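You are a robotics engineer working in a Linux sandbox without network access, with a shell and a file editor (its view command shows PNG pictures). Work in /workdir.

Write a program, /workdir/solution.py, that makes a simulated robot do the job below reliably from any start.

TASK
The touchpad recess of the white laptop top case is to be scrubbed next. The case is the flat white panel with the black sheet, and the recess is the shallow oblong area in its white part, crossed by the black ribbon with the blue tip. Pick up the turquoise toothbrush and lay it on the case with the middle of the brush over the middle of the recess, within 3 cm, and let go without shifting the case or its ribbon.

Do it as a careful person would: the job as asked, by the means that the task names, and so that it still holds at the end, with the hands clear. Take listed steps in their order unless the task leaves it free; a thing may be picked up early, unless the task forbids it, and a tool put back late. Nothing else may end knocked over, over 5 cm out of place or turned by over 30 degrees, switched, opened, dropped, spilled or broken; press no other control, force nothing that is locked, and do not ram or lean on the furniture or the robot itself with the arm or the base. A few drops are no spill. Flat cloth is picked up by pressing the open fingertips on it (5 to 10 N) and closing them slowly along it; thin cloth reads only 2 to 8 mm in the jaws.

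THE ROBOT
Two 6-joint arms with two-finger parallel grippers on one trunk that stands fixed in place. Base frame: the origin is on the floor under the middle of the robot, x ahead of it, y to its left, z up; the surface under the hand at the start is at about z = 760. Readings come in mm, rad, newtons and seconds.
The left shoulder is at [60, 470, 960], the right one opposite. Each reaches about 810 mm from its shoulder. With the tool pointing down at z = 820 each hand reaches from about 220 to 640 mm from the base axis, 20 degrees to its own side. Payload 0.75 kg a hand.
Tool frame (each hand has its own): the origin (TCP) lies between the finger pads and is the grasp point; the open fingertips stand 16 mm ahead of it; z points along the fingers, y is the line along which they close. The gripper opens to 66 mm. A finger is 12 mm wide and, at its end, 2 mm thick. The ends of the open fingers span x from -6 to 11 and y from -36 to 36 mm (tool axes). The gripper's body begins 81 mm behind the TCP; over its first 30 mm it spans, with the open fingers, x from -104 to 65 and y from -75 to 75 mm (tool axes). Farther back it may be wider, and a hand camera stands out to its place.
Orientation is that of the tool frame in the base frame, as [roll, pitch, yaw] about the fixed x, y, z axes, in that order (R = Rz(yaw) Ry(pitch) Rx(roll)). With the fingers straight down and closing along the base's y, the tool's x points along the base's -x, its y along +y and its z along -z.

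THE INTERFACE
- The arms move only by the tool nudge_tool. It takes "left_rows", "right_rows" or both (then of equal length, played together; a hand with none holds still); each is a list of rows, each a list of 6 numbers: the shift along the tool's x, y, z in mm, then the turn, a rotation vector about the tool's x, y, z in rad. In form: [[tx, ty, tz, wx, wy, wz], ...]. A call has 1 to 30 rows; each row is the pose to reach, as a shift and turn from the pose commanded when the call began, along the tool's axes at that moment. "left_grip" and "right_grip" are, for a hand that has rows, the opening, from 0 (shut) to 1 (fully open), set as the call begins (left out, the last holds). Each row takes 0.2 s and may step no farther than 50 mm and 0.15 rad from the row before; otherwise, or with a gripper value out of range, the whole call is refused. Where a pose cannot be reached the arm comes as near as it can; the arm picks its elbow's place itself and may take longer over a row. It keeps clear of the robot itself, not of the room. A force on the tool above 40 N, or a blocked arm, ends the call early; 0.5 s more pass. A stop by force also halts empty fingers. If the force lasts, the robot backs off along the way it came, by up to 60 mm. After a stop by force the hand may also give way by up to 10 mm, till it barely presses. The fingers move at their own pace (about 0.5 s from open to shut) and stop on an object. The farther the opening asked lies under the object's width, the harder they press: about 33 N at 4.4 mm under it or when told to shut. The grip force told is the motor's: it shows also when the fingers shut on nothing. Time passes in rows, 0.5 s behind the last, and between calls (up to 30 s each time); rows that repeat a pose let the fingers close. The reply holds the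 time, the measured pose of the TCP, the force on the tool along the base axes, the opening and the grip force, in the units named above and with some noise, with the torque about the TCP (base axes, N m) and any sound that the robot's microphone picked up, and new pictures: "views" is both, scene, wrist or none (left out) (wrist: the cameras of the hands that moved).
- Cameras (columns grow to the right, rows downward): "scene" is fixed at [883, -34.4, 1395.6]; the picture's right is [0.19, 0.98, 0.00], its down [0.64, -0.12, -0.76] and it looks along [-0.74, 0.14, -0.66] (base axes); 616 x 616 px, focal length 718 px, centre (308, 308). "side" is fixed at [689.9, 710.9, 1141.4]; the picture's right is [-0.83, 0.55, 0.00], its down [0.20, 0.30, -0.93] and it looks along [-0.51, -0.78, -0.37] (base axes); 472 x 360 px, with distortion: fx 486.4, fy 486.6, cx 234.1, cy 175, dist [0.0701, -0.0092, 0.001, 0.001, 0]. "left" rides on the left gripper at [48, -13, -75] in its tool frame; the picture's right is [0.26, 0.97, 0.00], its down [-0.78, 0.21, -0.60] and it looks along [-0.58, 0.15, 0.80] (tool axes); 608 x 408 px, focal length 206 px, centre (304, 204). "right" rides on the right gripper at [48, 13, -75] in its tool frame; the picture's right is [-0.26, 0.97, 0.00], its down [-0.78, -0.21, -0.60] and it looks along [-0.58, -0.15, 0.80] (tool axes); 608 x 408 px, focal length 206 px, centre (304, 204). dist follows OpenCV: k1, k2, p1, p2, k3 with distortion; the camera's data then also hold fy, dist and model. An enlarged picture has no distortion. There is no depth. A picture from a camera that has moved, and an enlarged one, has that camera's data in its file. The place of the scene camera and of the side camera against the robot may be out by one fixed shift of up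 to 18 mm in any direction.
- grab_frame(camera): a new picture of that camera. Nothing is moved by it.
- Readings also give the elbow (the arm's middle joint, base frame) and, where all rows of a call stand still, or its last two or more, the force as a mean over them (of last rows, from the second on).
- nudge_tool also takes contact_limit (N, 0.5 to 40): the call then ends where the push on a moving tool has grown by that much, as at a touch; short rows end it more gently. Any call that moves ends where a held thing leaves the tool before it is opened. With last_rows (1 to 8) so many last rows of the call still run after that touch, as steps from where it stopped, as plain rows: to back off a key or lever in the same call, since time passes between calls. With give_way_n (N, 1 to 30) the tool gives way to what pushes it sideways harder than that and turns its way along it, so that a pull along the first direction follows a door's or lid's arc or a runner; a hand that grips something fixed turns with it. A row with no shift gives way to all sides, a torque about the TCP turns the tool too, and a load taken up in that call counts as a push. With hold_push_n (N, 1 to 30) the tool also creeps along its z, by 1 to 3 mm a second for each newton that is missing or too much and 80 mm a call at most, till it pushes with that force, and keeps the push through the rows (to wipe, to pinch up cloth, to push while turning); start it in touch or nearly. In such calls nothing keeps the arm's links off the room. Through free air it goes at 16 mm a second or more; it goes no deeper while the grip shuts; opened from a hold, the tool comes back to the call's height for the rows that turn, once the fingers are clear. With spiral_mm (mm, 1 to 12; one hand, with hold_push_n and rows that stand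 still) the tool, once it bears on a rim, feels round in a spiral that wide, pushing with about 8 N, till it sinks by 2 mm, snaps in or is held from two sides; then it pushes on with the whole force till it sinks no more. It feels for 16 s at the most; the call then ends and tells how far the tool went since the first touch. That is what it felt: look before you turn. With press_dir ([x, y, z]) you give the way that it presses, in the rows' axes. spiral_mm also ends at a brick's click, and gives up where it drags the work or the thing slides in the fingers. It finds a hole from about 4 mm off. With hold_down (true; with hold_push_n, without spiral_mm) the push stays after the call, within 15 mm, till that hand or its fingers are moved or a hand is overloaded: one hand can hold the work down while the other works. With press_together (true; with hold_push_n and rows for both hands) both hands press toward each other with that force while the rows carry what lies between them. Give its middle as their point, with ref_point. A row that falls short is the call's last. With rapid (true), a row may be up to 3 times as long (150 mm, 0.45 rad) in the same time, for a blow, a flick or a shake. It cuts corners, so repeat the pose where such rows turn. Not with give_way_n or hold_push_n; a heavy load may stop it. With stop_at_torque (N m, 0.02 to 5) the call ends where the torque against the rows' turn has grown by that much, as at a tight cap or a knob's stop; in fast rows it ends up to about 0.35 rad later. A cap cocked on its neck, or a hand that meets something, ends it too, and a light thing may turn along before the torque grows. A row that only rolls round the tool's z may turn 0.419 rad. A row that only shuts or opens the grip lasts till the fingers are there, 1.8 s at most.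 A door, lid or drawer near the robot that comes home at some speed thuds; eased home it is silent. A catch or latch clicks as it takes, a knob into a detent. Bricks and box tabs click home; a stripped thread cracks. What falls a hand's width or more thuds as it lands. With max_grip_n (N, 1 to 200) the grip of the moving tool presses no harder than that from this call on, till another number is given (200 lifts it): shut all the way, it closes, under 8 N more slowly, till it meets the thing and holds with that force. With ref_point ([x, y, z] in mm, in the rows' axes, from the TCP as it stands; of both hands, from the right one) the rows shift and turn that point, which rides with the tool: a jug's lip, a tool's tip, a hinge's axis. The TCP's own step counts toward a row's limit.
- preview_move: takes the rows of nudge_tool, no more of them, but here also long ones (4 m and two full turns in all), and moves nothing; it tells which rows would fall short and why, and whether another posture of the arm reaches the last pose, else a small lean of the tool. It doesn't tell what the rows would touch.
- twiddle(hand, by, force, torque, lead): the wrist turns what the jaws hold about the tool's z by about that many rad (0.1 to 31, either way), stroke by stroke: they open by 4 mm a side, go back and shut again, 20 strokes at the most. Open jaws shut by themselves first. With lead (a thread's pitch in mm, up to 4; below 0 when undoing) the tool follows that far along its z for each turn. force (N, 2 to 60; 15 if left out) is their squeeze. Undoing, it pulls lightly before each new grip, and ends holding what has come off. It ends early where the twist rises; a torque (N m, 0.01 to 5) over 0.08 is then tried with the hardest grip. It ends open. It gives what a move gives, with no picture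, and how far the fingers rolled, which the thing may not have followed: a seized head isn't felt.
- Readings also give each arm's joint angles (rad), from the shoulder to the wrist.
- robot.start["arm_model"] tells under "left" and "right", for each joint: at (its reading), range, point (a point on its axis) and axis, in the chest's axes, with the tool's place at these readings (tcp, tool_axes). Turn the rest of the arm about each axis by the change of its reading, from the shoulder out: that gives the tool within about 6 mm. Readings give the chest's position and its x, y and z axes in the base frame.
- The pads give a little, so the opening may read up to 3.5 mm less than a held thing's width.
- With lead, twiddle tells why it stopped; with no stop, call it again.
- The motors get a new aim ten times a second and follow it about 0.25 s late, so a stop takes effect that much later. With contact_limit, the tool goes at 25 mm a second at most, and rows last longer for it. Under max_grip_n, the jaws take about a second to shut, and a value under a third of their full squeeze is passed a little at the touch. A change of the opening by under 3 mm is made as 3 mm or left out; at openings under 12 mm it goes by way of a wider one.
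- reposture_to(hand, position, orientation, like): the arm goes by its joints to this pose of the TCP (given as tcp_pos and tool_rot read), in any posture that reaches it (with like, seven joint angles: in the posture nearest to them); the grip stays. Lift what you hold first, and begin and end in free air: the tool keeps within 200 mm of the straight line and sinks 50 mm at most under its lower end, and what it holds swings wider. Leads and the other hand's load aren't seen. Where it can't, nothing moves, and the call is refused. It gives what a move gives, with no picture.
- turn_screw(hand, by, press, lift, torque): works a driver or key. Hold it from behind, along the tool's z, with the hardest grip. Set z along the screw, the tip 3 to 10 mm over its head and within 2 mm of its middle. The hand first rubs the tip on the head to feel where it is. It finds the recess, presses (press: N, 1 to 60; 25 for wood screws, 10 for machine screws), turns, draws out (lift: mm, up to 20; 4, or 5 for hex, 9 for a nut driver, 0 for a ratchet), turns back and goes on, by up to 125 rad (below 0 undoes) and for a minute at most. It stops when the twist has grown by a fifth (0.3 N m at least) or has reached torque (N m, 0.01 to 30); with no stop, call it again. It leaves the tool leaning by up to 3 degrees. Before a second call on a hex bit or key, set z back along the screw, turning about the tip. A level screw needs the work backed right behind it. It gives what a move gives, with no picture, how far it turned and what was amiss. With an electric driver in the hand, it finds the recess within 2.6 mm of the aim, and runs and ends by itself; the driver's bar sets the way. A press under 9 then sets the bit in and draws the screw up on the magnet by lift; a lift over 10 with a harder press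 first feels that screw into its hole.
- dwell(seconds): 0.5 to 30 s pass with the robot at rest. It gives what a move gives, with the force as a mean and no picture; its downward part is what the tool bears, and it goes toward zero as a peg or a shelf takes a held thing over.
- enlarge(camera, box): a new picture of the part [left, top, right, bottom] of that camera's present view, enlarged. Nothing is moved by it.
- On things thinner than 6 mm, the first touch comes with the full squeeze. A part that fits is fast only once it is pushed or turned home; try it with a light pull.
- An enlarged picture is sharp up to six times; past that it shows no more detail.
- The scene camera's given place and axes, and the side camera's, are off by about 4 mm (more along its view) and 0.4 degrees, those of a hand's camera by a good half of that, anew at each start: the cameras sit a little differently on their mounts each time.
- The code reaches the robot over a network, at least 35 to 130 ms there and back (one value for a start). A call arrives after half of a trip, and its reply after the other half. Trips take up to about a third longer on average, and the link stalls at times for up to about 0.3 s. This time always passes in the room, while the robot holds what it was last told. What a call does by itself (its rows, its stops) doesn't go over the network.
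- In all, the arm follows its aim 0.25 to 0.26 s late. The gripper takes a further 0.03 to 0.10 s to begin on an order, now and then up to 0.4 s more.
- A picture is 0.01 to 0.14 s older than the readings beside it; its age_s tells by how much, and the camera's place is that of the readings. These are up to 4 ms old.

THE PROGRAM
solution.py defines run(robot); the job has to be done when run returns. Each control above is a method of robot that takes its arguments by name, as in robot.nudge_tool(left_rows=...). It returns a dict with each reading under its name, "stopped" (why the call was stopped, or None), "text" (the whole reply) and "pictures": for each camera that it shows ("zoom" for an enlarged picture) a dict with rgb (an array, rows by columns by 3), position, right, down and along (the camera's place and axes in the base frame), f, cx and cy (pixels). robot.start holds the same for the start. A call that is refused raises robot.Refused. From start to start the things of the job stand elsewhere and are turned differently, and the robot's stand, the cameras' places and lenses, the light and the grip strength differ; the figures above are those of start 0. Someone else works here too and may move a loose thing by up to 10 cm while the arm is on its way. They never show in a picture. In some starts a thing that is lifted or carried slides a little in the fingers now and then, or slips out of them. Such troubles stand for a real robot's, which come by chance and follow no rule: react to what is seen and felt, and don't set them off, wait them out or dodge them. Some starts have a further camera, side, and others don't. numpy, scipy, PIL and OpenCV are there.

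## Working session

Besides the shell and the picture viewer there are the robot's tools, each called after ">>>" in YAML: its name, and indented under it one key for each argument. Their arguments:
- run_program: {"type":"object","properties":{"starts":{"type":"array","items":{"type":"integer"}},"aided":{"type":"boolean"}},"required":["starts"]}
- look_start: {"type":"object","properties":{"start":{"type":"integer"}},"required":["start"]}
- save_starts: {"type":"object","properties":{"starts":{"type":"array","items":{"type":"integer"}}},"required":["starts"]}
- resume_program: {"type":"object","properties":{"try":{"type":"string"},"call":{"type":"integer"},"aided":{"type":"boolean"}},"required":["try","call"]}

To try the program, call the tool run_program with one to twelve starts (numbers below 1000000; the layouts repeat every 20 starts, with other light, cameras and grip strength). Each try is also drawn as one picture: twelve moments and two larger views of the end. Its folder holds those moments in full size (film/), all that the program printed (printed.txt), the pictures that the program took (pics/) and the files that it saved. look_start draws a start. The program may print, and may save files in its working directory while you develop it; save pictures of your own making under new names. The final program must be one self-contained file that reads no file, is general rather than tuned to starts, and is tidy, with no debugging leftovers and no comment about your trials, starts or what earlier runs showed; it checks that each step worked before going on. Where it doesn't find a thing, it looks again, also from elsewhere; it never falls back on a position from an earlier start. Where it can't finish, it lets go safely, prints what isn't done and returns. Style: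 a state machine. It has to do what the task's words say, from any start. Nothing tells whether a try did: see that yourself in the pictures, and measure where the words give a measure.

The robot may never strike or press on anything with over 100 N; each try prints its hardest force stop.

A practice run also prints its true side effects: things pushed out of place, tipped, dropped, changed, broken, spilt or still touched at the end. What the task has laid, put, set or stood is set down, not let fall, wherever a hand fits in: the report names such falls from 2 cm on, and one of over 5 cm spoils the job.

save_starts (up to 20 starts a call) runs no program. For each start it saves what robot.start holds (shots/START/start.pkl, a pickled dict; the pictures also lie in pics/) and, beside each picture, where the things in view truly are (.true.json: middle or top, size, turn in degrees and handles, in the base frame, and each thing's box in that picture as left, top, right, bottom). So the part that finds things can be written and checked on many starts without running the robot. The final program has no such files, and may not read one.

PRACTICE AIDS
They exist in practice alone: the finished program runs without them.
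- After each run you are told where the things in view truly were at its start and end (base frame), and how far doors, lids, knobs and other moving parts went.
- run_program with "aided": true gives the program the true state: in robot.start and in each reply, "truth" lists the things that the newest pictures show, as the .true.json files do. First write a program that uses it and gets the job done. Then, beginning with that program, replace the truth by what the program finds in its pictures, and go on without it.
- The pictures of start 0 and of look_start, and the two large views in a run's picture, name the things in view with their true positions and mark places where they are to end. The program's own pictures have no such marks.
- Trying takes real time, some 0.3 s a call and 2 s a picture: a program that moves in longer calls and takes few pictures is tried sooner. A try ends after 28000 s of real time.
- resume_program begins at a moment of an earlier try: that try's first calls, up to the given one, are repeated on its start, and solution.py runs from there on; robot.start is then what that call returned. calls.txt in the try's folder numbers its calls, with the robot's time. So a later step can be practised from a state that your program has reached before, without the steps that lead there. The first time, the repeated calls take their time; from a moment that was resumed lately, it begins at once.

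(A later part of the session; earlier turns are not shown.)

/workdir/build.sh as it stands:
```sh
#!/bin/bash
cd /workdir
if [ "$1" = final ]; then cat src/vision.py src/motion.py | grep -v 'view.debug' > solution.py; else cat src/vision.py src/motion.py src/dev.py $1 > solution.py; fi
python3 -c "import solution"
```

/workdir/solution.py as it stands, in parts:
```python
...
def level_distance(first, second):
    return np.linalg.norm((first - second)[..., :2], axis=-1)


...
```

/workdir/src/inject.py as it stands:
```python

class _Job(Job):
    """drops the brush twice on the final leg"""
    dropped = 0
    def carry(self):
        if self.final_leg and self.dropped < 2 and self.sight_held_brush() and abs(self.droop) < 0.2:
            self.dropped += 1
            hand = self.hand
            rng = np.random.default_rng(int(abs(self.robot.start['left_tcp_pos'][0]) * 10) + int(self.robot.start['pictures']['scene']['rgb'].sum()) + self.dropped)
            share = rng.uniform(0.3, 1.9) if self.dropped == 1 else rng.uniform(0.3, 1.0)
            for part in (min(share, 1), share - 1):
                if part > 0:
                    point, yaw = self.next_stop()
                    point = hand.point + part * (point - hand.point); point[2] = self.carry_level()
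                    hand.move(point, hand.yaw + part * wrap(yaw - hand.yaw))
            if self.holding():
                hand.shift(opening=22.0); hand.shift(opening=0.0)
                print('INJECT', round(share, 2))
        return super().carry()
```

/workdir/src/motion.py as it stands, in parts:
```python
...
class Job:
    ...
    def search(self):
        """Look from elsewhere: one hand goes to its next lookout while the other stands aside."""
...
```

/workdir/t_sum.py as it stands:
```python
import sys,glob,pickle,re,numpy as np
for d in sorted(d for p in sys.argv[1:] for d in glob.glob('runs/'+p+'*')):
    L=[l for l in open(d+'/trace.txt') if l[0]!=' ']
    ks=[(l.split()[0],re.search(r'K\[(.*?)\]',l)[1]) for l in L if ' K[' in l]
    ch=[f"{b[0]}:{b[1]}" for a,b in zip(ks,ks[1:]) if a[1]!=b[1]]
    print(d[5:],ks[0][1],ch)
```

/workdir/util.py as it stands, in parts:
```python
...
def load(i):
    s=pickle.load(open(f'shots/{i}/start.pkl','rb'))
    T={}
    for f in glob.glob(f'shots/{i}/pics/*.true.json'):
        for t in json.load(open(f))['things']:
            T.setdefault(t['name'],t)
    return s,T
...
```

```bash
cd /workdir && awk '/ALIGN>GRIP/{f=1} f{print} /WITHDRAW>SURVEY/{if(f)exit}' runs/020_start208/trace.txt | cut -c1-150
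```

```text
ALIGN>GRIP r t118 pt[411 -24 789] tilt[ 3 -1] B[435 -77]117 m0.97 |true [431, -84, 773] -65 89
  GRIP     r t119.7 at [410.4 -24.2 799.3] r567 lag 10.5 29.6 F [-0.5, -1.9, 3.6] o 32.0 
  GRIP     r t120.9 at [410.9 -23.6 799.1] r568 lag 11.3 31.4 F [-2.5, -3.1, 4.4] o 32.0 
  GRIP     r t122.1 at [410.8 -23.6 796.8] r568 lag 11.2 31.1 F [-4.2, -6.2, 4.7] o 32.0 
  GRIP     r t123.3 at [411.1 -23.  796.6] r569 lag 11.9 32.9 F [1.4, 0.7, 4.4] o 32.0 
  GRIP     r t124.6 at [410.4 -23.8 793.4] r568 lag 10.8 31.7 F [-4.5, -7.9, 5.1] o 32.0 
  GRIP     r t125.8 at [410.6 -23.3 791.6] r568 lag 11.4 31.9 F [-4.4, -6.6, 4.7] o 32.0 
  GRIP     r t127.0 at [410.8 -23.2 789.2] r568 lag 11.6 31.5 F [-4.9, -5.4, 5.3] o 32.0 
  GRIP     r t128.2 at [410.6 -23.2 787.4] r568 lag 11.4 31.7 F [-3.2, -4.9, 4.8] o 32.0 
  GRIP     r t129.4 at [410.7 -23.3 785.3] r568 lag 11.4 31.6 F [-4.1, -5.8, 4.6] o 32.0 
  GRIP     r t130.6 at [410.4 -23.6 783. ] r568 lag 11.0 31.3 F [-7.5, -9.9, 6.8] o 32.0 
  GRIP     r t131.8 at [410.8 -23.2 782.9] r568 lag 11.6 33.2 F [-8.2, -9.8, 7.2] o 31.7 
  GRIP     r t133.0 at [411.1 -22.8 783. ] r569 lag 12.1 35.3 F [-12.4, -17.0, 8.5] o 31.7 
  GRIP     r t133.8 at [411.4 -22.4 783.1] r569 lag 10.7 30.5 F [-13.3, -16.0, 4.6] o 32.0 
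  GRIP     r t134.7 at [412.1 -21.2 782.9] r571 lag 10.6 26.4 F [-4.2, -5.7, 4.0] o 32.0 
  GRIP     r t135.5 at [412.1 -21.1 782.9] r571 lag 10.0 24.4 F [-7.1, -9.4, 1.2] o 32.0 
  GRIP     r t136.3 at [412.3 -21.  782.9] r571 lag 9.5 22.4 F [5.8, 6.5, 0.6] o 32.0 
  GRIP     r t137.1 at [412.2 -21.  782.9] r571 lag 8.8 20.5 F [3.0, 3.8, 0.5] o 32.0 
  GRIP     r t137.9 at [412.5 -20.7 783.1] r571 lag 8.5 18.7 F [11.5, 12.2, -0.1] o 32.0 
  GRIP     r t138.7 at [412.3 -20.7 783.1] r571 lag 7.7 16.7 F [0.6, 0.6, -3.2] o 32.0 
  GRIP     r t139.5 at [411.3 -21.9 783.3] r570 lag 5.4 14.9 F [-5.3, -7.3, -2.9] o 32.0 
  GRIP     r t140.3 at [411.6 -22.  783.6] r570 lag 4.9 13.2 F [-3.2, -6.8, -4.3] o 32.0 
  GRIP     r t141.1 at [412.3 -21.6 783.2] r570 lag 5.0 10.9 F [13.2, 16.8, -3.8] o 32.0 
  GRIP     r t141.9 at [412.3 -21.5 783.4] r571 lag 4.4 9.1 F [3.3, 4.6, -5.9] o 32.0 
  GRIP     r t142.8 at [412.1 -21.1 784.4] r571 lag 3.9 8.1 F [11.9, 14.5, -5.3] o 32.0 
  GRIP     r t143.6 at [412.  -21.2 784.7] r571 lag 3.1 6.4 F [0.8, 1.9, -6.8] o 32.0 
  GRIP     r t144.4 at [412.3 -20.5 785.4] r571 lag 3.2 5.1 F [17.4, 21.9, -6.8] o 32.0 
  GRIP     r t145.2 at [412.1 -20.6 785.6] r571 lag 2.4 3.3 F [5.2, 5.9, -7.3] o 32.0 
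  GRIP     r t146.0 at [412.3 -20.8 787.5] r571 lag 1.8 3.2 F [8.3, 9.2, -7.6] o 32.0 
  GRIP     r t146.8 at [412.7 -20.  789.7] r572 lag 2.0 3.4 F [-0.7, -0.5, -7.8] o 32.0 
  GRIP     r t148.8 at [413.  -19.6 790.7] r572 lag 2.5 4.4 F [11.2, 12.9, 0.8] o 6.9 
  GRIP     r t150.8 at [418.5 -13.  853.3] r581 lag 2.1 4.0 F [3.3, 3.1, -6.4] o 6.9 
GRIP>CARRY r t151 pt[419 -13 842] tilt[ 3 -1] s59 dr0/-3 sk0 gh7.7 o6.9 |true [443, -74, 838] -65 91 K[497, -47] R[381, -52, 768]
  CARRY    r t153.2 at [442.9  -4.9 831.3] r603 lag 4.3 4.7 F [9.1, 11.4, -6.1] o 6.9 
CARRY>AIM r t153 pt[444  -3 821] tilt[ 3 -1] s61 dr9/-3 sk-0 gh7.7 o6.9 |true [442, -67, 807] -90 96
AIM>LOWER r t153 pt[444  -3 821] tilt[ 2 -1] C[451 -65 771]2 m0.94 P[451 -65]92 |true [442, -67, 807] -90 96 K[497, -47] R[381, -52, 768]
  LOWER    r t155.4 at [451.4  -4.  834.1] r609 lag 8.4 28.3 F [-2.0, -0.7, 1.6] o 6.9 
  LOWER    r t157.8 at [452.1  -4.  805.6] r609 lag 13.3 36.3 F [0.7, 1.8, 7.6] o 6.9 
  LOWER    r t159.1 at [452.2  -3.8 804.4] r609 lag 13.5 36.6 F [-1.4, -1.4, 6.4] o 6.9 
  LOWER    r t160.3 at [452.3  -4.  802.6] r609 lag 13.4 36.3 F [-1.6, -0.9, 7.8] o 6.9 
  LOWER    r t161.5 at [452.4  -3.4 800.6] r610 lag 13.9 35.8 F [-1.0, -0.1, 7.3] o 6.9 
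  LOWER    r t162.7 at [451.5  -4.8 797.3] r608 lag 12.3 34.0 F [-13.2, -15.2, 4.2] o 6.9 
  LOWER    r t163.9 at [451.5  -5.6 796.1] r608 lag 11.6 34.3 F [-9.9, -11.0, 5.6] o 6.9 
  LOWER    r t165.1 at [451.6  -5.5 794.1] r608 lag 11.8 33.8 F [-8.5, -10.7, 5.6] o 6.9 
  LOWER    r t166.3 at [451.8  -5.4 793.3] r608 lag 12.0 34.5 F [-6.0, -6.3, 6.5] o 6.9 
  LOWER    r t167.5 at [451.8  -5.4 791.8] r608 lag 12.0 34.5 F [-5.5, -6.9, 6.1] o 6.9 
  LOWER    r t168.7 at [451.7  -5.3 790.1] r608 lag 12.0 34.3 F [-6.8, -7.9, 6.5] o 6.9 
  LOWER    r t169.9 at [452.2  -4.8 789.9] r609 lag 12.7 35.6 F [1.4, 0.5, 7.6] o 6.9 
  LOWER    r t171.2 at [452.5  -4.6 789.7] r609 lag 13.1 36.9 F [-9.5, -11.8, 7.5] o 6.9 
  LOWER    r t172.4 at [452.6  -4.4 789.7] r609 lag 13.3 38.4 F [-10.1, -12.1, 9.4] o 6.9 
LOWER>RELEASE r t172 pt[454  -3 779] tilt[ 1 -1] s60 dr9/-3 sk-0 gh7.7 o6.9 |true [452, -67, 773] -90 98 K[497, -47] R[381, -52, 769]
  RELEASE  r t173.2 at [453.2  -3.7 789.5] r610 lag 12.5 33.4 F [1.2, 2.9, 9.6] o 6.9 
  RELEASE  r t174.0 at [453.5  -3.2 789.7] r611 lag 11.8 29.6 F [-12.8, -15.7, 3.1] o 6.9 
  RELEASE  r t174.8 at [452.9  -3.4 789.9] r610 lag 10.6 27.9 F [-5.2, -5.4, 2.2] o 6.9 
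  RELEASE  r t175.6 at [452.9  -3.3 789.8] r610 lag 10.0 25.8 F [2.1, 2.5, 2.4] o 6.9 
  RELEASE  r t176.4 at [453.   -3.2 789.8] r610 lag 9.5 23.9 F [2.9, 2.9, 1.8] o 6.9 
  RELEASE  r t177.2 at [453.5  -2.8 789.7] r611 lag 9.5 21.8 F [14.0, 17.0, 4.2] o 6.9 
  RELEASE  r t178.0 at [453.6  -2.7 789.9] r611 lag 9.0 20.0 F [-0.6, -0.6, -0.4] o 6.9 
  RELEASE  r t178.9 at [452.8  -3.2 789.9] r610 lag 7.5 18.1 F [-8.2, -10.7, -1.2] o 6.9 
  RELEASE  r t179.8 at [453.9  -2.3 791. ] r612 lag 8.3 17.2 F [9.4, 12.4, -1.5] o 6.9 
  RELEASE  r t181.2 at [454.   -2.2 791.2] r612 lag 8.4 17.4 F [-2.8, -3.3, -2.3] o 20.1 
RELEASE>WITHDRAW r t181 pt[456   0 781] tilt[ 1 -1] |true [454, -65, 773] -91 88 K[497, -46] R[382, -51, 769]
  WITHDRAW r t182.8 at [460.3   4.9 837.3] r621 lag 3.3 3.8 F [3.2, 3.7, -7.0] o 20.1 
  WITHDRAW r t184.4 at [455.   -1.  867.5] r613 lag 5.0 5.6 F [21.0, 23.9, -1.8] o 66.0 
WITHDRAW>SURVEY r t184 pt[457   1 857] tilt[ 1 -1] |true [454, -65, 773] -91 88
```

```bash
cd /workdir && ./build.sh src/inject.py
```

```text
(no output)
```

>>> run_program:
  starts: [222,224,226,227,228,231,232,235]
  aided: true

```text
start 222: the program ran to its end; ended at 205 s after 193 calls; force stops 0; side effects: brush was dropped, not set down; old toothbrush was let fall 5 cm into its place; picture: runs/021_start222/film.png
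truly, at the start (base frame, mm): old toothbrush middle [393.0, 289.0, 768.0], turned -90.0 degrees; touchpad recess top [398.0, -121.0, 767.0], turned -90.0 degrees; keyboard ribbon middle [381.0, -116.0, 769.0], its own corners [[330.0, -104.0, 766.0], [330.0, -128.0, 766.0], [433.0, -128.0, 768.0], [433.0, -104.0, 768.0]], 100% lying open; laptop top case middle [446.0, -99.0, 767.0], turned -90.0 degrees; screw tray middle [663.0, 310.0, 776.0], turned -109.0 degrees; touchpad bracket middle [598.0, 102.0, 762.0], turned -94.0 degrees; yellow warning plate middle [700.0, 292.0, 765.0], turned -132.0 degrees; coin cell middle [691.0, 373.0, 766.0], turned -90.0 degrees; memory module middle [790.0, 270.0, 868.0], turned -93.0 degrees; top tower drawer middle [815.0, 265.0, 967.0], slid to 0.0 (shut 0.0, open 95.0); microfibre cloth middle [568.0, 618.0, 763.0], its own corners [[479.0, 700.0, 763.0], [486.0, 534.0, 763.0], [652.0, 538.0, 763.0], [646.0, 704.0, 763.0]], 100% lying open; fourth tower drawer middle [815.0, 263.0, 920.0], slid to 0.0 (shut 0.0, open 95.0); memory module middle [815.0, 270.0, 915.0], turned -85.0 degrees; pink pry tool middle [769.0, 245.0, 774.0], turned -90.0 degrees; drawer tower middle [815.0, 262.0, 881.0], turned -90.0 degrees; antistatic wrap middle [822.0, 231.0, 993.0], its own corners [[770.0, 320.0, 1005.0], [733.0, 187.0, 961.0], [872.0, 169.0, 933.0], [908.0, 293.0, 995.0]], 70% lying open
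truly, at the end (base frame, mm): old toothbrush middle [405.0, -118.0, 774.0], turned -90.0 degrees; touchpad recess top [399.0, -120.0, 767.0], turned -90.0 degrees; keyboard ribbon middle [382.0, -115.0, 768.0], its own corners [[331.0, -103.0, 770.0], [331.0, -127.0, 770.0], [434.0, -127.0, 768.0], [434.0, -103.0, 768.0]], 100% lying open; laptop top case middle [447.0, -97.0, 767.0], turned -90.0 degrees; laptop fan middle [549.0, -348.0, 772.0], turned to -0.0 degrees (shut 0.0, open 360.0); opened laptop middle [567.0, -443.0, 769.0], turned -100.0 degrees; hard drive middle [604.0, -382.0, 778.0], turned -78.0 degrees; touchpad bracket middle [598.0, 102.0, 762.0], turned -94.0 degrees
truly, parts that move: top tower drawer slides from 0 (shut) to 95 (open) mm: 0 at the start, 0 to 0 on the way, 0 at the end; fourth tower drawer slides from 0 (shut) to 95 (open) mm: 0 at the start, 0 to 0 on the way, 0 at the end; third tower drawer slides from 0 (shut) to 95 (open) mm: 0 at the start, 0 to 0 on the way, 0 at the end; laptop fan turns from 0 (shut) to 360 (open) degrees: -0 at the start, -0 to -0 on the way, -0 at the end; bottom tower drawer slides from 0 (shut) to 95 (open) mm: 0 at the start, 0 to 0 on the way, 0 at the end; second tower drawer slides from 0 (shut) to 95 (open) mm: 56 at the start, 56 to 56 on the way, 56 at the end
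Trying again: the toothbrush is not where it was.
INJECT 1.29
Trying again: the toothbrush slipped out of the fingers.
INJECT 0.52
Trying again: the toothbrush slipped out of the fingers.
The brush's middle lies 5 mm from the middle of the recess.
The brush's middle lies 6 mm from the middle of the recess.
Done: the toothbrush lies over the touchpad recess, and the hands are clear.

start 224: the program ran to its end; ended at 277 s after 277 calls; force stops 0; side effects: none; picture: runs/021_start224/film.png
truly, at the start (base frame, mm): old toothbrush middle [387.0, 277.0, 768.0], turned -90.0 degrees; touchpad recess top [398.0, -121.0, 767.0], turned -90.0 degrees; keyboard ribbon middle [381.0, -116.0, 769.0], its own corners [[330.0, -104.0, 766.0], [330.0, -128.0, 766.0], [433.0, -128.0, 768.0], [433.0, -104.0, 768.0]], 100% lying open; laptop top case middle [446.0, -99.0, 767.0], turned -90.0 degrees; touchpad bracket middle [598.0, 102.0, 762.0], turned -94.0 degrees; screw tray middle [663.0, 310.0, 776.0], turned -109.0 degrees; coin cell middle [691.0, 373.0, 766.0], turned -90.0 degrees
truly, at the end (base frame, mm): old toothbrush middle [401.0, -124.0, 774.0], turned 89.0 degrees; touchpad recess top [398.0, -121.0, 767.0], turned -90.0 degrees; keyboard ribbon middle [382.0, -115.0, 768.0], its own corners [[330.0, -103.0, 768.0], [330.0, -127.0, 769.0], [433.0, -127.0, 768.0], [433.0, -103.0, 768.0]], 100% lying open; laptop fan middle [549.0, -348.0, 772.0], turned to -0.0 degrees (shut 0.0, open 360.0); laptop top case middle [446.0, -98.0, 767.0], turned -90.0 degrees; opened laptop middle [567.0, -443.0, 769.0], turned -100.0 degrees; hard drive middle [604.0, -382.0, 778.0], turned -78.0 degrees; touchpad bracket middle [598.0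, 102.0, 762.0], turned -94.0 degrees; screw tray middle [663.0, 310.0, 776.0], turned -109.0 degrees
truly, parts that move: laptop fan turns from 0 (shut) to 360 (open) degrees: -0 at the start, -0 to -0 on the way, -0 at the end; third tower drawer slides from 0 (shut) to 95 (open) mm: 0 at the start, 0 to 0 on the way, 0 at the end; second tower drawer slides from 0 (shut) to 95 (open) mm: 56 at the start, 56 to 56 on the way, 56 at the end; laptop lid turns from 0 (shut) to 130 (open) degrees: 108.5 at the start, 108.5 to 108.5 on the way, 108.5 at the end
The right hand was stopped: stopped in row 7 (right hand): the held thing left the tool; the commanded pose is now the measured one
Trying again: the toothbrush slipped out of the fingers.
INJECT 0.39
Trying again: the toothbrush slipped out of the fingers.
Trying again: the toothbrush has sagged in the fingers.
INJECT 0.95
Trying again: the toothbrush slipped out of the fingers.
The brush's middle lies 3 mm from the middle of the recess.
The brush's middle lies 4 mm from the middle of the recess.
Done: the toothbrush lies over the touchpad recess, and the hands are clear.

start 226: the program ran to its end; ended at 196 s after 194 calls; force stops 0; side effects: none; picture: runs/021_start226/film.png
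truly, at the start (base frame, mm): old toothbrush middle [313.0, 150.0, 768.0], turned -90.0 degrees; touchpad recess top [398.0, -121.0, 767.0], turned -90.0 degrees; keyboard ribbon middle [381.0, -116.0, 769.0], its own corners [[330.0, -104.0, 766.0], [330.0, -128.0, 766.0], [433.0, -128.0, 768.0], [433.0, -104.0, 768.0]], 100% lying open; laptop top case middle [446.0, -99.0, 767.0], turned -90.0 degrees; touchpad bracket middle [598.0, 102.0, 762.0], turned -94.0 degrees; red precision screwdriver middle [691.0, -171.0, 769.0], turned 86.0 degrees; hard drive middle [604.0, -382.0, 778.0], turned -78.0 degrees; screw tray middle [663.0, 310.0, 776.0], turned -109.0 degrees; woven work mat middle [723.0, -50.0, 761.0], turned -92.0 degrees; orange precision screwdriver middle [709.0, -226.0, 768.0], turned 99.0 degrees; opened laptop middle [567.0, -443.0, 769.0], turned -100.0 degrees; buzzer disc middle [704.0, 266.0, 765.0], turned -91.0 degrees; yellow warning plate middle [700.0, 293.0, 765.0], turned -132.0 degrees; memory module middle [790.0, 270.0, 868.0], turned -93.0 degrees; pink pry tool middle [769.0, 245.0, 774.0], turned -90.0 degrees
truly, at the end (base frame, mm): old toothbrush middle [405.0, -116.0, 774.0], turned -91.0 degrees; touchpad recess top [398.0, -120.0, 767.0], turned -90.0 degrees; keyboard ribbon middle [382.0, -115.0, 768.0], its own corners [[331.0, -103.0, 768.0], [331.0, -127.0, 768.0], [433.0, -127.0, 768.0], [433.0, -103.0, 768.0]], 100% lying open; laptop top case middle [446.0, -98.0, 767.0], turned -90.0 degrees; laptop fan middle [549.0, -348.0, 772.0], turned to -0.0 degrees (shut 0.0, open 360.0); opened laptop middle [567.0, -443.0, 769.0], turned -100.0 degrees; hard drive middle [604.0, -382.0, 778.0], turned -78.0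 degrees
truly, parts that move: laptop fan turns from 0 (shut) to 360 (open) degrees: -0 at the start, -0 to -0 on the way, -0 at the end
INJECT 0.53
Trying again: the toothbrush slipped out of the fingers.
INJECT 0.89
Trying again: the toothbrush slipped out of the fingers.
The brush's middle lies 7 mm from the middle of the recess.
The brush's middle lies 7 mm from the middle of the recess.
Done: the toothbrush lies over the touchpad recess, and the hands are clear.

start 227: the program ran to its end; ended at 207 s after 209 calls; force stops 0; side effects: none; picture: runs/021_start227/film.png
truly, at the start (base frame, mm): old toothbrush middle [356.0, 262.0, 768.0], turned -90.0 degrees; touchpad recess top [398.0, -121.0, 767.0], turned -90.0 degrees; keyboard ribbon middle [381.0, -116.0, 769.0], its own corners [[330.0, -104.0, 766.0], [330.0, -128.0, 766.0], [433.0, -128.0, 768.0], [433.0, -104.0, 768.0]], 100% lying open; laptop top case middle [446.0, -99.0, 767.0], turned -90.0 degrees; touchpad bracket middle [598.0, 102.0, 762.0], turned -94.0 degrees; screw tray middle [663.0, 310.0, 776.0], turned -109.0 degrees; vibration motor middle [686.0, 264.0, 767.0], turned -177.0 degrees; yellow warning plate middle [700.0, 292.0, 765.0], turned -132.0 degrees; coin cell middle [691.0, 373.0, 766.0], turned -90.0 degrees; memory module middle [790.0, 270.0, 868.0], turned -93.0 degrees; top tower drawer middle [815.0, 265.0, 967.0], slid to 0.0 (shut 0.0, open 95.0); fourth tower drawer middle [815.0, 263.0, 920.0], slid to 0.0 (shut 0.0, open 95.0); memory module middle [815.0, 270.0, 915.0], turned -85.0 degrees; antistatic wrap middle [822.0, 231.0, 993.0], its own corners [[770.0, 320.0, 1005.0], [733.0, 187.0, 961.0], [872.0, 169.0, 933.0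], [908.0, 293.0, 995.0]], 70% lying open; drawer tower middle [815.0, 262.0, 881.0], turned -90.0 degrees; pink pry tool middle [769.0, 245.0, 774.0], turned -90.0 degrees
truly, at the end (base frame, mm): old toothbrush middle [406.0, -113.0, 773.0], turned -91.0 degrees; touchpad recess top [399.0, -120.0, 767.0], turned -90.0 degrees; keyboard ribbon middle [382.0, -114.0, 768.0], its own corners [[331.0, -102.0, 767.0], [331.0, -126.0, 767.0], [434.0, -127.0, 768.0], [434.0, -103.0, 768.0]], 100% lying open; laptop top case middle [446.0, -98.0, 767.0], turned -90.0 degrees; laptop fan middle [549.0, -348.0, 772.0], turned to -0.0 degrees (shut 0.0, open 360.0); opened laptop middle [567.0, -443.0, 769.0], turned -100.0 degrees; hard drive middle [604.0, -382.0, 778.0], turned -78.0 degrees; touchpad bracket middle [598.0, 102.0, 762.0], turned -94.0 degrees
truly, parts that move: top tower drawer slides from 0 (shut) to 95 (open) mm: 0 at the start, 0 to 0 on the way, 0 at the end; fourth tower drawer slides from 0 (shut) to 95 (open) mm: 0 at the start, 0 to 0 on the way, 0 at the end; laptop fan turns from 0 (shut) to 360 (open) degrees: -0 at the start, -0 to -0 on the way, -0 at the end
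INJECT 1.1
Trying again: the toothbrush slipped out of the fingers.
INJECT 0.63
Trying again: the toothbrush slipped out of the fingers.
The brush's middle lies 7 mm from the middle of the recess.
The brush's middle lies 8 mm from the middle of the recess.
Done: the toothbrush lies over the touchpad recess, and the hands are clear.

start 228: the program ran to its end; ended at 199 s after 194 calls; force stops 0; side effects: none; picture: runs/021_start228/film.png
truly, at the start (base frame, mm): old toothbrush middle [343.0, 208.0, 768.0], turned -90.0 degrees; touchpad recess top [448.0, -71.0, 767.0], turned -90.0 degrees; keyboard ribbon middle [431.0, -66.0, 769.0], its own corners [[380.0, -54.0, 766.0], [380.0, -78.0, 766.0], [483.0, -78.0, 768.0], [483.0, -54.0, 768.0]], 100% lying open; laptop top case middle [496.0, -49.0, 767.0], turned -90.0 degrees; touchpad bracket middle [648.0, 152.0, 762.0], turned -94.0 degrees; screw tray middle [713.0, 360.0, 776.0], turned -109.0 degrees; yellow warning plate middle [750.0, 342.0, 765.0], turned -132.0 degrees; coin cell middle [741.0, 423.0, 766.0], turned -90.0 degrees; laptop fan middle [599.0, -298.0, 772.0], turned to -0.0 degrees (shut 0.0, open 360.0); memory module middle [840.0, 320.0, 868.0], turned -93.0 degrees; top tower drawer middle [865.0, 315.0, 967.0], slid to 0.0 (shut 0.0, open 95.0); antistatic wrap middle [872.0, 281.0, 993.0], its own corners [[820.0, 370.0, 1005.0], [783.0, 237.0, 961.0], [922.0, 219.0, 933.0], [958.0, 343.0, 995.0]], 70% lying open; fourth tower drawer middle [865.0, 313.0, 920.0], slid to 0.0 (shut 0.0, open 95.0); memory module middle [865.0, 320.0, 915.0], turned -85.0 degrees; pink pry tool middle [819.0, 295.0, 774.0], turned -90.0 degrees
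truly, at the end (base frame, mm): old toothbrush middle [454.0, -59.0, 774.0], turned -90.0 degrees; touchpad recess top [449.0, -69.0, 767.0], turned -90.0 degrees; keyboard ribbon middle [433.0, -64.0, 768.0], its own corners [[382.0, -52.0, 768.0], [382.0, -76.0, 768.0], [484.0, -76.0, 768.0], [484.0, -52.0, 768.0]], 100% lying open; laptop fan middle [599.0, -298.0, 772.0], turned to -0.0 degrees (shut 0.0, open 360.0); laptop top case middle [497.0, -47.0, 767.0], turned -90.0 degrees; opened laptop middle [617.0, -393.0, 769.0], turned -100.0 degrees; hard drive middle [654.0, -332.0, 778.0], turned -78.0 degrees
truly, parts that move: laptop fan turns from 0 (shut) to 360 (open) degrees: -0 at the start, -0 to -0 on the way, -0 at the end; top tower drawer slides from 0 (shut) to 95 (open) mm: 0 at the start, 0 to 0 on the way, 0 at the end; fourth tower drawer slides from 0 (shut) to 95 (open) mm: 0 at the start, 0 to 0 on the way, 0 at the end
INJECT 1.06
Trying again: the toothbrush slipped out of the fingers.
INJECT 0.77
Trying again: the toothbrush slipped out of the fingers.
The brush's middle lies 12 mm from the middle of the recess.
The brush's middle lies 11 mm from the middle of the recess.
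Done: the toothbrush lies over the touchpad recess, and the hands are clear.

start 231: the program ran to its end; ended at 189 s after 202 calls; force stops 0; side effects: none; picture: runs/021_start231/film.png
truly, at the start (base frame, mm): old toothbrush middle [364.0, 227.0, 768.0], turned -90.0 degrees; touchpad recess top [398.0, -121.0, 767.0], turned -90.0 degrees; keyboard ribbon middle [381.0, -116.0, 769.0], its own corners [[330.0, -104.0, 766.0], [330.0, -128.0, 766.0], [433.0, -128.0, 768.0], [433.0, -104.0, 768.0]], 100% lying open; laptop top case middle [446.0, -99.0, 767.0], turned -90.0 degrees; touchpad bracket middle [598.0, 102.0, 762.0], turned -94.0 degrees; screw tray middle [663.0, 310.0, 776.0], turned -109.0 degrees; laptop fan middle [549.0, -348.0, 772.0], turned to -0.0 degrees (shut 0.0, open 360.0)
truly, at the end (base frame, mm): old toothbrush middle [402.0, -110.0, 774.0], turned -89.0 degrees; touchpad recess top [399.0, -117.0, 767.0], turned -91.0 degrees; keyboard ribbon middle [383.0, -111.0, 768.0], its own corners [[332.0, -99.0, 768.0], [332.0, -123.0, 768.0], [434.0, -124.0, 768.0], [434.0, -100.0, 768.0]], 100% lying open; laptop fan middle [549.0, -348.0, 772.0], turned to -0.0 degrees (shut 0.0, open 360.0); laptop top case middle [447.0, -95.0, 767.0], turned -91.0 degrees; opened laptop middle [567.0, -443.0, 769.0], turned -100.0 degrees; hard drive middle [604.0, -382.0, 778.0], turned -78.0 degrees; screw tray middle [663.0, 310.0, 776.0], turned -109.0 degrees
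truly, parts that move: laptop fan turns from 0 (shut) to 360 (open) degrees: -0 at the start, -0 to -0 on the way, -0 at the end; laptop lid turns from 0 (shut) to 130 (open) degrees: 108.5 at the start, 108.5 to 108.5 on the way, 108.5 at the end; third tower drawer slides from 0 (shut) to 95 (open) mm: 0 at the start, 0 to 0 on the way, 0 at the end; fourth tower drawer slides from 0 (shut) to 95 (open) mm: 0 at the start, 0 to 0 on the way, 0 at the end; bottom tower drawer slides from 0 (shut) to 95 (open) mm: 0 at the start, 0 to 0 on the way, 0 at the end
Trying again: the toothbrush is not where it was.
INJECT 1.05
Trying again: the toothbrush slipped out of the fingers.
Trying again: the toothbrush is not where it was.
INJECT 0.81
Trying again: the toothbrush slipped out of the fingers.
The brush's middle lies 8 mm from the middle of the recess.
The brush's middle lies 6 mm from the middle of the recess.
Done: the toothbrush lies over the touchpad recess, and the hands are clear.

start 232: the program ran to its end; ended at 311 s after 307 calls; force stops 0; side effects: none; picture: runs/021_start232/film.png
truly, at the start (base frame, mm): old toothbrush middle [340.0, 265.0, 768.0], turned -90.0 degrees; touchpad recess top [398.0, -121.0, 767.0], turned -90.0 degrees; keyboard ribbon middle [381.0, -116.0, 769.0], its own corners [[330.0, -104.0, 766.0], [330.0, -128.0, 766.0], [433.0, -128.0, 768.0], [433.0, -104.0, 768.0]], 100% lying open; laptop top case middle [446.0, -99.0, 767.0], turned -90.0 degrees; laptop fan middle [549.0, -348.0, 772.0], turned to -0.0 degrees (shut 0.0, open 360.0); screw tray middle [663.0, 310.0, 776.0], turned -109.0 degrees; touchpad bracket middle [598.0, 102.0, 762.0], turned -94.0 degrees; red precision screwdriver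 middle [691.0, -171.0, 769.0], turned 86.0 degrees; yellow warning plate middle [700.0, 292.0, 765.0], turned -132.0 degrees; woven work mat middle [723.0, -50.0, 761.0], turned -92.0 degrees; hard drive middle [604.0, -382.0, 778.0], turned -78.0 degrees; orange precision screwdriver middle [709.0, -226.0, 768.0], turned 99.0 degrees; microfibre cloth middle [568.0, 618.0, 763.0], its own corners [[479.0, 700.0, 763.0], [486.0, 534.0, 763.0], [652.0, 538.0, 763.0], [646.0, 704.0, 763.0]], 100% lying open; opened laptop middle [567.0, -443.0, 769.0], turned -100.0 degrees; memory module middle [790.0, 270.0, 868.0], turned -93.0 degrees; cartridge fuse middle [681.0, 548.0, 763.0], turned -101.0 degrees
truly, at the end (base frame, mm): old toothbrush middle [400.0, -118.0, 774.0], turned -89.0 degrees; touchpad recess top [399.0, -119.0, 767.0], turned -90.0 degrees; keyboard ribbon middle [382.0, -114.0, 768.0], its own corners [[331.0, -102.0, 768.0], [331.0, -126.0, 768.0], [434.0, -126.0, 768.0], [434.0, -102.0, 768.0]], 100% lying open; laptop top case middle [447.0, -97.0, 767.0], turned -90.0 degrees; laptop fan middle [549.0, -348.0, 772.0], turned to -0.0 degrees (shut 0.0, open 360.0); opened laptop middle [567.0, -443.0, 769.0], turned -100.0 degrees; hard drive middle [604.0, -382.0, 778.0], turned -78.0 degrees
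truly, parts that move: laptop fan turns from 0 (shut) to 360 (open) degrees: -0 at the start, -0 to -0 on the way, -0 at the end; top tower drawer slides from 0 (shut) to 95 (open) mm: 0 at the start, 0 to 0 on the way, 0 at the end
The left hand was stopped: stopped in row 7 (left hand): the held thing left the tool; the commanded pose is now the measured one
Trying again: the toothbrush slipped out of the fingers.
The left hand was stopped: stopped in row 7 (left hand): the held thing left the tool; the commanded pose is now the measured one
Trying again: the toothbrush slipped out of the fingers.
Trying again: the toothbrush is not where it was.
INJECT 0.97
Trying again: the toothbrush slipped out of the fingers.
INJECT 0.95
Trying again: the toothbrush slipped out of the fingers.
The brush's middle lies 0 mm from the middle of the recess.
The brush's middle lies 1 mm from the middle of the recess.
Done: the toothbrush lies over the touchpad recess, and the hands are clear.

start 235: the program ran to its end; ended at 238 s after 221 calls; force stops 0; side effects: old toothbrush was let fall 4 cm into its place; picture: runs/021_start235/film.png
truly, at the start (base frame, mm): old toothbrush middle [404.0, 302.0, 768.0], turned -90.0 degrees; touchpad recess top [448.0, -71.0, 767.0], turned -90.0 degrees; keyboard ribbon middle [431.0, -66.0, 769.0], its own corners [[380.0, -54.0, 766.0], [380.0, -78.0, 766.0], [483.0, -78.0, 768.0], [483.0, -54.0, 768.0]], 100% lying open; laptop top case middle [496.0, -49.0, 767.0], turned -90.0 degrees; touchpad bracket middle [648.0, 152.0, 762.0], turned -94.0 degrees
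truly, at the end (base frame, mm): old toothbrush middle [458.0, -60.0, 773.0], turned -90.0 degrees; touchpad recess top [450.0, -69.0, 767.0], turned -90.0 degrees; keyboard ribbon middle [433.0, -63.0, 768.0], its own corners [[382.0, -51.0, 767.0], [382.0, -75.0, 767.0], [484.0, -76.0, 768.0], [484.0, -52.0, 768.0]], 100% lying open; laptop fan middle [599.0, -298.0, 772.0], turned to -0.0 degrees (shut 0.0, open 360.0); laptop top case middle [497.0, -47.0, 767.0], turned -90.0 degrees; opened laptop middle [617.0, -393.0, 769.0], turned -100.0 degrees; hard drive middle [654.0, -332.0, 778.0], turned -78.0 degrees
truly, parts that move: laptop fan turns from 0 (shut) to 360 (open) degrees: -0 at the start, -0 to -0 on the way, -0 at the end
Trying again: the toothbrush is not where it was.
INJECT 1.19
Trying again: the toothbrush slipped out of the fingers.
INJECT 0.54
Trying again: the toothbrush slipped out of the fingers.
The brush's middle lies 10 mm from the middle of the recess.
The brush's middle lies 6 mm from the middle of the recess.
Done: the toothbrush lies over the touchpad recess, and the hands are clear.
```

```bash
cd /workdir && python3 t_sum.py 021
```

```text
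021_start222 446, -99 ['GRIP>CARRY:446, -98', 'RELEASE>WITHDRAW:447, -97']
021_start224 446, -99 ['LOWER>RELEASE:446, -98']
021_start226 446, -99 ['LOWER>RELEASE:446, -98']
021_start227 446, -99 ['GRIP>CARRY:446, -98']
021_start228 496, -49 ['GRIP>CARRY:497, -47']
021_start231 446, -99 ['GRIP>CARRY:446, -97', 'LOWER>RELEASE:446, -96', 'RELEASE>WITHDRAW:447, -95']
021_start232 446, -99 ['GRIP>CARRY:446, -97', 'RELEASE>WITHDRAW:447, -97']
021_start235 496, -49 ['GRIP>CARRY:496, -48', 'GRIP>CARRY:496, -47', 'LOWER>RELEASE:497, -47']
```

```bash
cd /workdir && awk '/ALIGN>GRIP r/{n++} n==2' runs/021_start222/trace.txt | grep -v '^  GRIP' | cut -c1-140 | head -12; grep '^  GRIP' runs/021_start222/trace.txt | grep -B3 ' o 1[0-9]\| o 7' | tail -12 | head -6 | cut -c1-120; python3 - <<'E'
import pickle,glob,numpy as np
from solution import *
rows=[]
for d in sorted(sum([glob.glob(f'runs/{p}_*') for p in ('014','015','019','021')],[])):
    log=pickle.load(open(d+'/log.pkl','rb'))
    for i,(st,r) in enumerate(log):
        c=list(r['pictures'])[0]
        if st=='CARRY' and c in('left','right') and 4<r[c+'_opening']<20 and 'laptop top case' in r['T']:
            b=r['T']['old toothbrush']; k=np.array(r['T']['laptop top case']['centre'])
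            rows.append((b['centre'][2],b['foot_top_z'][0],level_distance(np.array(b['centre']),k+(-48,-22,0)),r[c+'_tcp_pos'][2]-11))
a=np.array(rows); p=[0,2,10,50,90,98,100]
for name,m in (('near goal',a[:,2]<45),('elsewhere',a[:,2]>=45)):
    print(name,m.sum(),'centre z',np.percentile(a[m,0],p),'foot',np.percentile(a[m,1],p))
E
```

```text
ALIGN>GRIP r t117 pt[371 -85 780] tilt[0 1] B[ 400 -108]143 m0.98 |true [398, -103, 775] -33 1
GRIP>CARRY r t136 pt[374 -80 831] tilt[0 1] s38 dr0/3 sk-2 gh2.1 o14.6 |true [402, -99, 832] -36 3 K[446, -98] R[330, -103, 770]
  CARRY    r t138.2 at [387.5 -84.7 839.6] r506 lag 0.5 23.5 F [-8.9, -10.2, 3.3] o 14.6 
  CARRY    r t139.7 at [388.6 -83.9 839.7] r507 lag 1.9 23.6 F [-8.9, -9.8, 2.4] o 21.6 
  CARRY    r t141.1 at [389.1 -84.1 839.7] r507 lag 2.0 23.6 F [-7.7, -8.3, 2.0] o 0.0 
CARRY>WITHDRAW r t141 pt[389 -84 829] tilt[0 1] s38 dr0/3 sk-2 gh2.1 o0.0 |true [404, -114, 774] -62 4
  WITHDRAW r t142.8 at [392.7 -81.1 883.4] r512 lag -1.5 0.5 F [-0.2, 0.2, -7.9] o 65.9 
WITHDRAW>SURVEY r t143 pt[392 -81 872] tilt[0 1] |true [404, -114, 774] -62 4
SURVEY>APPROACH r t143 pt[392 -81 872] tilt[0 2] B[ 407 -118]115 m0.97 C[ 406 -123  769]-0 m0.83 P[ 406 -123]90 |true [404, -114, 774] -62 4
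  APPROACH r t146.0 at [393.2 -82.6 879.8] r511 lag 1.2 7.3 F [6.9, 8.8, -2.9] o 65.9 
APPROACH>ALIGN r t146 pt[393 -83 869] tilt[0 2] C[ 401 -124  770]-4 m0.92 |true [404, -114, 774] -62 4
  ALIGN    r t148.1 at [392.1 -84.5 848.3] r509 lag 4.3 27.3 F [2.0, 2.3, 6.3] o 65.9 
--
  GRIP     r t130.3 at [371.5 -84.3 783.8] r496 lag -2.0 8.4 F [5.1, 4.8, -5.4] o 31.8 
  GRIP     r t131.1 at [371.3 -83.8 784.1] r496 lag -2.5 6.6 F [-1.1, -0.9, -6.4] o 31.8 
  GRIP     r t132.0 at [371.7 -83.  784.7] r497 lag -2.3 5.2 F [9.6, 12.3, -7.1] o 31.8 
  GRIP     r t134.0 at [371.5 -82.8 785.1] r497 lag -2.3 5.6 F [4.0, 4.7, -1.6] o 14.6 
  GRIP     r t136.1 at [374.4 -79.5 842. ] r501 lag -1.9 2.5 F [-0.1, -0.9, -8.1] o 14.6 
near goal 59 centre z [798.   804.16 806.8  814.   822.2  830.2  832.  ] foot [774.   789.16 795.   803.   811.2  820.2  821.  ]
elsewhere 180 centre z [792.   803.58 807.9  812.   818.   820.   832.  ] foot [764. 780. 794. 801. 806. 810. 822.]
```

```bash
cd /workdir && awk '/GRIP>CARRY r/{n++} n==1' runs/021_start222/trace.txt | cut -c1-130 | head -24
```

```text
GRIP>CARRY r t99 pt[229 -83 829] tilt[-2  2] s39 dr0/3 sk-1 gh0.4 o14.2 |true [228, -114, 832] -88 2 K[446, -99] R[330, -104, 766]
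  CARRY    r t102.1 at [354.7 -85.6 837.4] r484 lag 1.4 23.0 F [-11.1, -12.3, 0.5] o 14.2 
  CARRY    r t103.8 at [370.7 -87.9 821.4] r493 lag 1.0 23.0 F [-11.2, -12.9, 1.6] o 14.2 
  CARRY    r t105.2 at [372.1 -87.3 821.5] r494 lag 2.3 23.1 F [-5.5, -6.6, 2.6] o 22.2 
  CARRY    r t106.7 at [372.  -87.  821.4] r494 lag 2.5 23.0 F [-1.7, -1.1, 3.2] o 0.0 
CARRY>WITHDRAW r t107 pt[372 -87 810] tilt[-2  2] s35 dr-3/3 sk-0 gh0.4 o0.0 |true [398, -103, 775] -33 1
  WITHDRAW r t108.3 at [374.5 -83.7 883.8] r498 lag -2.0 1.6 F [-1.1, -0.1, -8.5] o 65.9 
WITHDRAW>SURVEY r t108 pt[374 -84 873] tilt[-2  2] |true [398, -103, 775] -33 1
SURVEY>APPROACH r t108 pt[374 -84 873] tilt[0 1] B[ 406 -106]146 m0.97 C[ 405 -124  769]0 m0.85 P[ 405 -124]90 |true [398, -103, 7
  APPROACH r t111.5 at [377.  -83.4 880.9] r500 lag 0.8 9.5 F [11.8, 15.4, -0.8] o 65.9 
APPROACH>ALIGN r t112 pt[377 -84 870] tilt[0 1] C[ 400 -126  770]-3 m0.94 |true [398, -103, 775] -33 1
  ALIGN    r t113.6 at [374.8 -86.2 848.4] r496 lag 4.6 27.4 F [0.9, 2.6, 5.7] o 65.9 
  ALIGN    r t115.6 at [374.  -86.9 807.1] r495 lag 4.9 26.5 F [2.3, 2.1, 7.0] o 31.8 
  ALIGN    r t117.2 at [371.  -85.5 790.7] r495 lag 5.0 26.2 F [0.8, 0.5, 4.4] o 31.8 
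ALIGN>GRIP r t117 pt[371 -85 780] tilt[0 1] B[ 400 -108]143 m0.98 |true [398, -103, 775] -33 1
  GRIP     r t118.7 at [370.9 -85.9 788.4] r494 lag 4.7 25.9 F [-0.6, -1.5, 5.2] o 31.8 
  GRIP     r t119.9 at [370.5 -86.2 785.4] r494 lag 4.2 24.9 F [-3.3, -3.7, 5.7] o 31.8 
  GRIP     r t121.1 at [370.8 -85.6 784.6] r494 lag 4.8 26.1 F [1.6, 1.8, 5.3] o 31.8 
  GRIP     r t122.4 at [371.2 -85.5 783.5] r495 lag 5.2 27.0 F [-1.8, -2.3, 6.9] o 32.0 
  GRIP     r t123.6 at [371.3 -85.4 783.5] r495 lag 5.3 29.0 F [-1.4, -3.2, 12.6] o 32.2 
  GRIP     r t124.5 at [371.4 -85.2 783.4] r495 lag 3.5 23.9 F [4.3, 4.1, 8.3] o 32.5 
  GRIP     r t125.3 at [371.4 -85.1 783.5] r495 lag 1.9 20.1 F [5.1, 5.9, 5.1] o 32.3 
  GRIP     r t126.1 at [371.4 -85.  783.5] r495 lag 1.2 18.1 F [-3.4, -5.2, 1.1] o 32.2 
  GRIP     r t127.0 at [371.6 -84.6 783.7] r496 lag 0.9 16.3 F [4.5, 5.1, -0.5] o 31.8 
```

```bash
cd /workdir && grep '^  [A-Z]* *r ' runs/021_start222/trace.txt | head -12 | cut -c1-120; cat > t_lag2.py <<'E'
import glob,re,sys,numpy as np
for d in sorted(sum([glob.glob(f'runs/{p}_*') for p in sys.argv[1:]],[])):
    out=[]
    for side in 'lr':
        L=[l for l in open(d+'/trace.txt') if re.match(r'  ALIGN +'+side,l)]
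        v=[(float(re.search(r'lag (\S+) (\S+)',l).group(2))) for l in L]
        if v: out.append(f"{side} {np.min(v):.0f}/{np.median(v):.0f}/{np.max(v):.0f}")
    print(d[5:].replace('start',''),' '.join(out),end=' | ')
E
python3 t_lag2.py 014 015 019 021
```

```text
  APPROACH r t7.1 at [ 287.4 -294.5  994.2] r287 lag 3.2 -1.1 F [9.6, 9.4, 0.2] o 65.9 
  APPROACH r t72.2 at [282.  -47.9 880.6] r477 lag -1.0 3.8 F [-6.1, -14.8, 0.4] o 65.9 
  APPROACH r t73.6 at [283.5  -5.9 863.5] r515 lag 1.5 4.5 F [-7.7, -18.0, -0.2] o 65.9 
  ALIGN    r t75.6 at [280.8  -2.1 825.3] r517 lag 3.8 8.8 F [1.9, 2.5, 4.9] o 65.9 
  WITHDRAW r t77.2 at [282.7   1.3 866.2] r521 lag -2.3 -17.3 F [0.1, -0.2, -9.3] o 65.9 
  APPROACH r t80.9 at [228.8 -81.6 877.8] r424 lag 0.3 -5.5 F [7.3, 15.3, -2.4] o 65.9 
  ALIGN    r t83.0 at [227.3 -85.2 821.8] r420 lag 4.2 7.8 F [1.6, 2.2, 4.8] o 65.9 
  ALIGN    r t84.5 at [227.4 -84.7 819.7] r420 lag 6.0 26.5 F [0.7, 2.6, 5.6] o 32.0 
  ALIGN    r t86.2 at [226.2 -86.4 784.2] r418 lag 6.0 26.7 F [1.9, 3.0, 5.0] o 32.0 
  GRIP     r t87.7 at [226.  -87.1 781.8] r417 lag 5.3 26.3 F [1.1, 2.5, 6.1] o 32.0 
  GRIP     r t88.9 at [225.6 -87.3 778.9] r417 lag 4.9 25.4 F [0.0, -0.4, 6.0] o 32.0 
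  GRIP     r t90.2 at [225.8 -86.9 776.9] r417 lag 5.4 25.4 F [0.2, 0.7, 5.0] o 32.0 
014_45 l -2/3/7 r 3/6/7 | 014_46 l 2/6/7 r -2/-2/2 | 014_47 l 5/6/6 r 8/10/10 | 014_48 l 5/6/6 r 9/9/9 | 014_49 l -1/7/9 r 4/4/4 | 014_50 l 6/6/6 r 5/8/8 | 014_51 l 5/6/7 r 4/8/9 | 014_52 l 6/6/7 r 8/8/8 | 014_53 l 8/8/8 r 0/6/8 | 014_54 l 7/7/8 r 5/6/7 | 014_55 l 6/7/7 r 6/10/10 | 014_57 l 6/7/8 r 4/4/7 | 015_45 l 5/6/7 r 1/1/1 | 015_47 l 6/6/6 r 9/10/10 | 015_48 l 5/6/6 r 7/9/9 | 015_49 l 7/7/8 r 7/8/8 | 015_53 l 7/8/8 r 2/2/3 | 015_55 l 7/7/7 r 6/7/10 | 019_200 l 3/4/5 r 7/9/10 | 019_201 l 8/9/9 r 6/8/8 | 019_203 l 6/7/7 r -2/8/9 | 019_205 l 6/6/7 r 6/7/9 | 019_208 l 6/6/6 r -11/6/10 | 019_209 l 4/5/7 r 4/7/8 | 019_211 l 4/6/7 r 4/9/10 | 019_214 l 5/7/9 r 5/9/11 | 019_215 l 4/6/6 r -0/1/6 | 019_217 l 7/7/7 r -2/8/9 | 021_222 l 5/6/6 r 8/26/27 | 021_224 l 6/6/7 r 4/8/10 | 021_226 l 6/6/6 r 4/8/10 | 021_227 l 5/5/6 r 1/7/9 | 021_228 l 6/6/6 r 2/5/9 | 021_231 l 6/7/7 r 7/9/10 | 021_232 l 1/5/6 r -3/4/7 | 021_235 l 5/5/5 r 4/5/9 | 
```

```bash
cd /workdir && grep -E ' 8[3-6]\.' runs/021_start222/calls.txt; cat > solution.py <<'E'
def run(robot):
    print(robot.start['text'][:1500]); print(repr(robot.start['stopped']))
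E
```

```text
72 83.0 s nudge_tool
73 83.2 s grab_frame
74 84.5 s nudge_tool
75 84.6 s grab_frame
76 86.2 s nudge_tool
77 86.4 s grab_frame
```

>>> resume_program:
  try: "021_start222"
  call: 74
  aided: true

```text
start 222: the program ran to its end; ended at 85 s after 0 calls; force stops 0; side effects: none; picture: runs/022_start222/film.png
truly, at the start (base frame, mm): old toothbrush middle [393.0, 289.0, 768.0], turned -90.0 degrees; touchpad recess top [398.0, -121.0, 767.0], turned -90.0 degrees; keyboard ribbon middle [381.0, -116.0, 769.0], its own corners [[330.0, -104.0, 766.0], [330.0, -128.0, 766.0], [433.0, -128.0, 768.0], [433.0, -104.0, 768.0]], 100% lying open; laptop top case middle [446.0, -99.0, 767.0], turned -90.0 degrees; screw tray middle [663.0, 310.0, 776.0], turned -109.0 degrees; touchpad bracket middle [598.0, 102.0, 762.0], turned -94.0 degrees; yellow warning plate middle [700.0, 292.0, 765.0], turned -132.0 degrees; coin cell middle [691.0, 373.0, 766.0], turned -90.0 degrees; memory module middle [790.0, 270.0, 868.0], turned -93.0 degrees; top tower drawer middle [815.0, 265.0, 967.0], slid to 0.0 (shut 0.0, open 95.0); microfibre cloth middle [568.0, 618.0, 763.0], its own corners [[479.0, 700.0, 763.0], [486.0, 534.0, 763.0], [652.0, 538.0, 763.0], [646.0, 704.0, 763.0]], 100% lying open; fourth tower drawer middle [815.0, 263.0, 920.0], slid to 0.0 (shut 0.0, open 95.0); memory module middle [815.0, 270.0, 915.0], turned -85.0 degrees; pink pry tool middle [769.0, 245.0, 774.0], turned -90.0 degrees; drawer tower middle [815.0, 262.0, 881.0], turned -90.0 degrees; antistatic wrap middle [822.0, 231.0, 993.0], its own corners [[770.0, 320.0, 1005.0], [733.0, 187.0, 961.0], [872.0, 169.0, 933.0], [908.0, 293.0, 995.0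]], 70% lying open
truly, at the end (base frame, mm): old toothbrush middle [226.0, -119.0, 768.0], turned -88.0 degrees; touchpad recess top [398.0, -121.0, 767.0], turned -90.0 degrees; keyboard ribbon middle [381.0, -116.0, 769.0], its own corners [[330.0, -104.0, 766.0], [330.0, -128.0, 766.0], [433.0, -128.0, 768.0], [433.0, -104.0, 768.0]], 100% lying open; laptop top case middle [446.0, -99.0, 767.0], turned -90.0 degrees; touchpad bracket middle [598.0, 102.0, 762.0], turned -94.0 degrees; screw tray middle [663.0, 310.0, 776.0], turned -109.0 degrees
truly, parts that move: top tower drawer slides from 0 (shut) to 95 (open) mm: 0 at the start, 0 to 0 on the way, 0 at the end; fourth tower drawer slides from 0 (shut) to 95 (open) mm: 0 at the start, 0 to 0 on the way, 0 at the end; laptop fan turns from 0 (shut) to 360 (open) degrees: -0 at the start, -0 to -0 on the way, -0 at the end
time_s: 84.5
left_tcp_pos: [282.2, 292.2, 1010.6]
left_tool_rot: [3.142, 0.031, 1.682]
left_wrist_force: [5.4, -5.0, -0.8]
left_torque: [-0.01, -0.14, -0.01]
left_opening: 65.9
left_grasp_force: 0.1
left_joint angles: [0.66, -0.244, 0.0, 2.0, 0.023, 1.365, -0.805]
left_elbow: [47.9, 479.1, 1266.0]
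right_tcp_pos: [227.3, -84.7, 819.7]
right_tool_rot: [3.114, 0.019, 1.545]
right_wrist_force: [0.9, 2.1, 5.4]
right_torque: [-0.43, 0.06, 0.04]
right_opening: 32.0
right_grasp_force: 0.0
right_joint angles: [1.176, 0.454, 0.0, 1.778, -0.04, 0.918, 2.798]
right_elbow: [130.7, -298.8, 1204.0]
right hand out of reach, approached as far as the arm can: row 2 (row 2: the arm would meet the robot's body; short by 8.0 mm and 0.0 rad)
right joints allow a turn about the tool's z of: [0.175, -5.76]
chest position: [0.0, 0.0, 959.8]
chest axes: [[1.0, 0.0, 0.0], [0.0, 1.0, 0.0], [0.0, 0.0, 1.0]]
None
```

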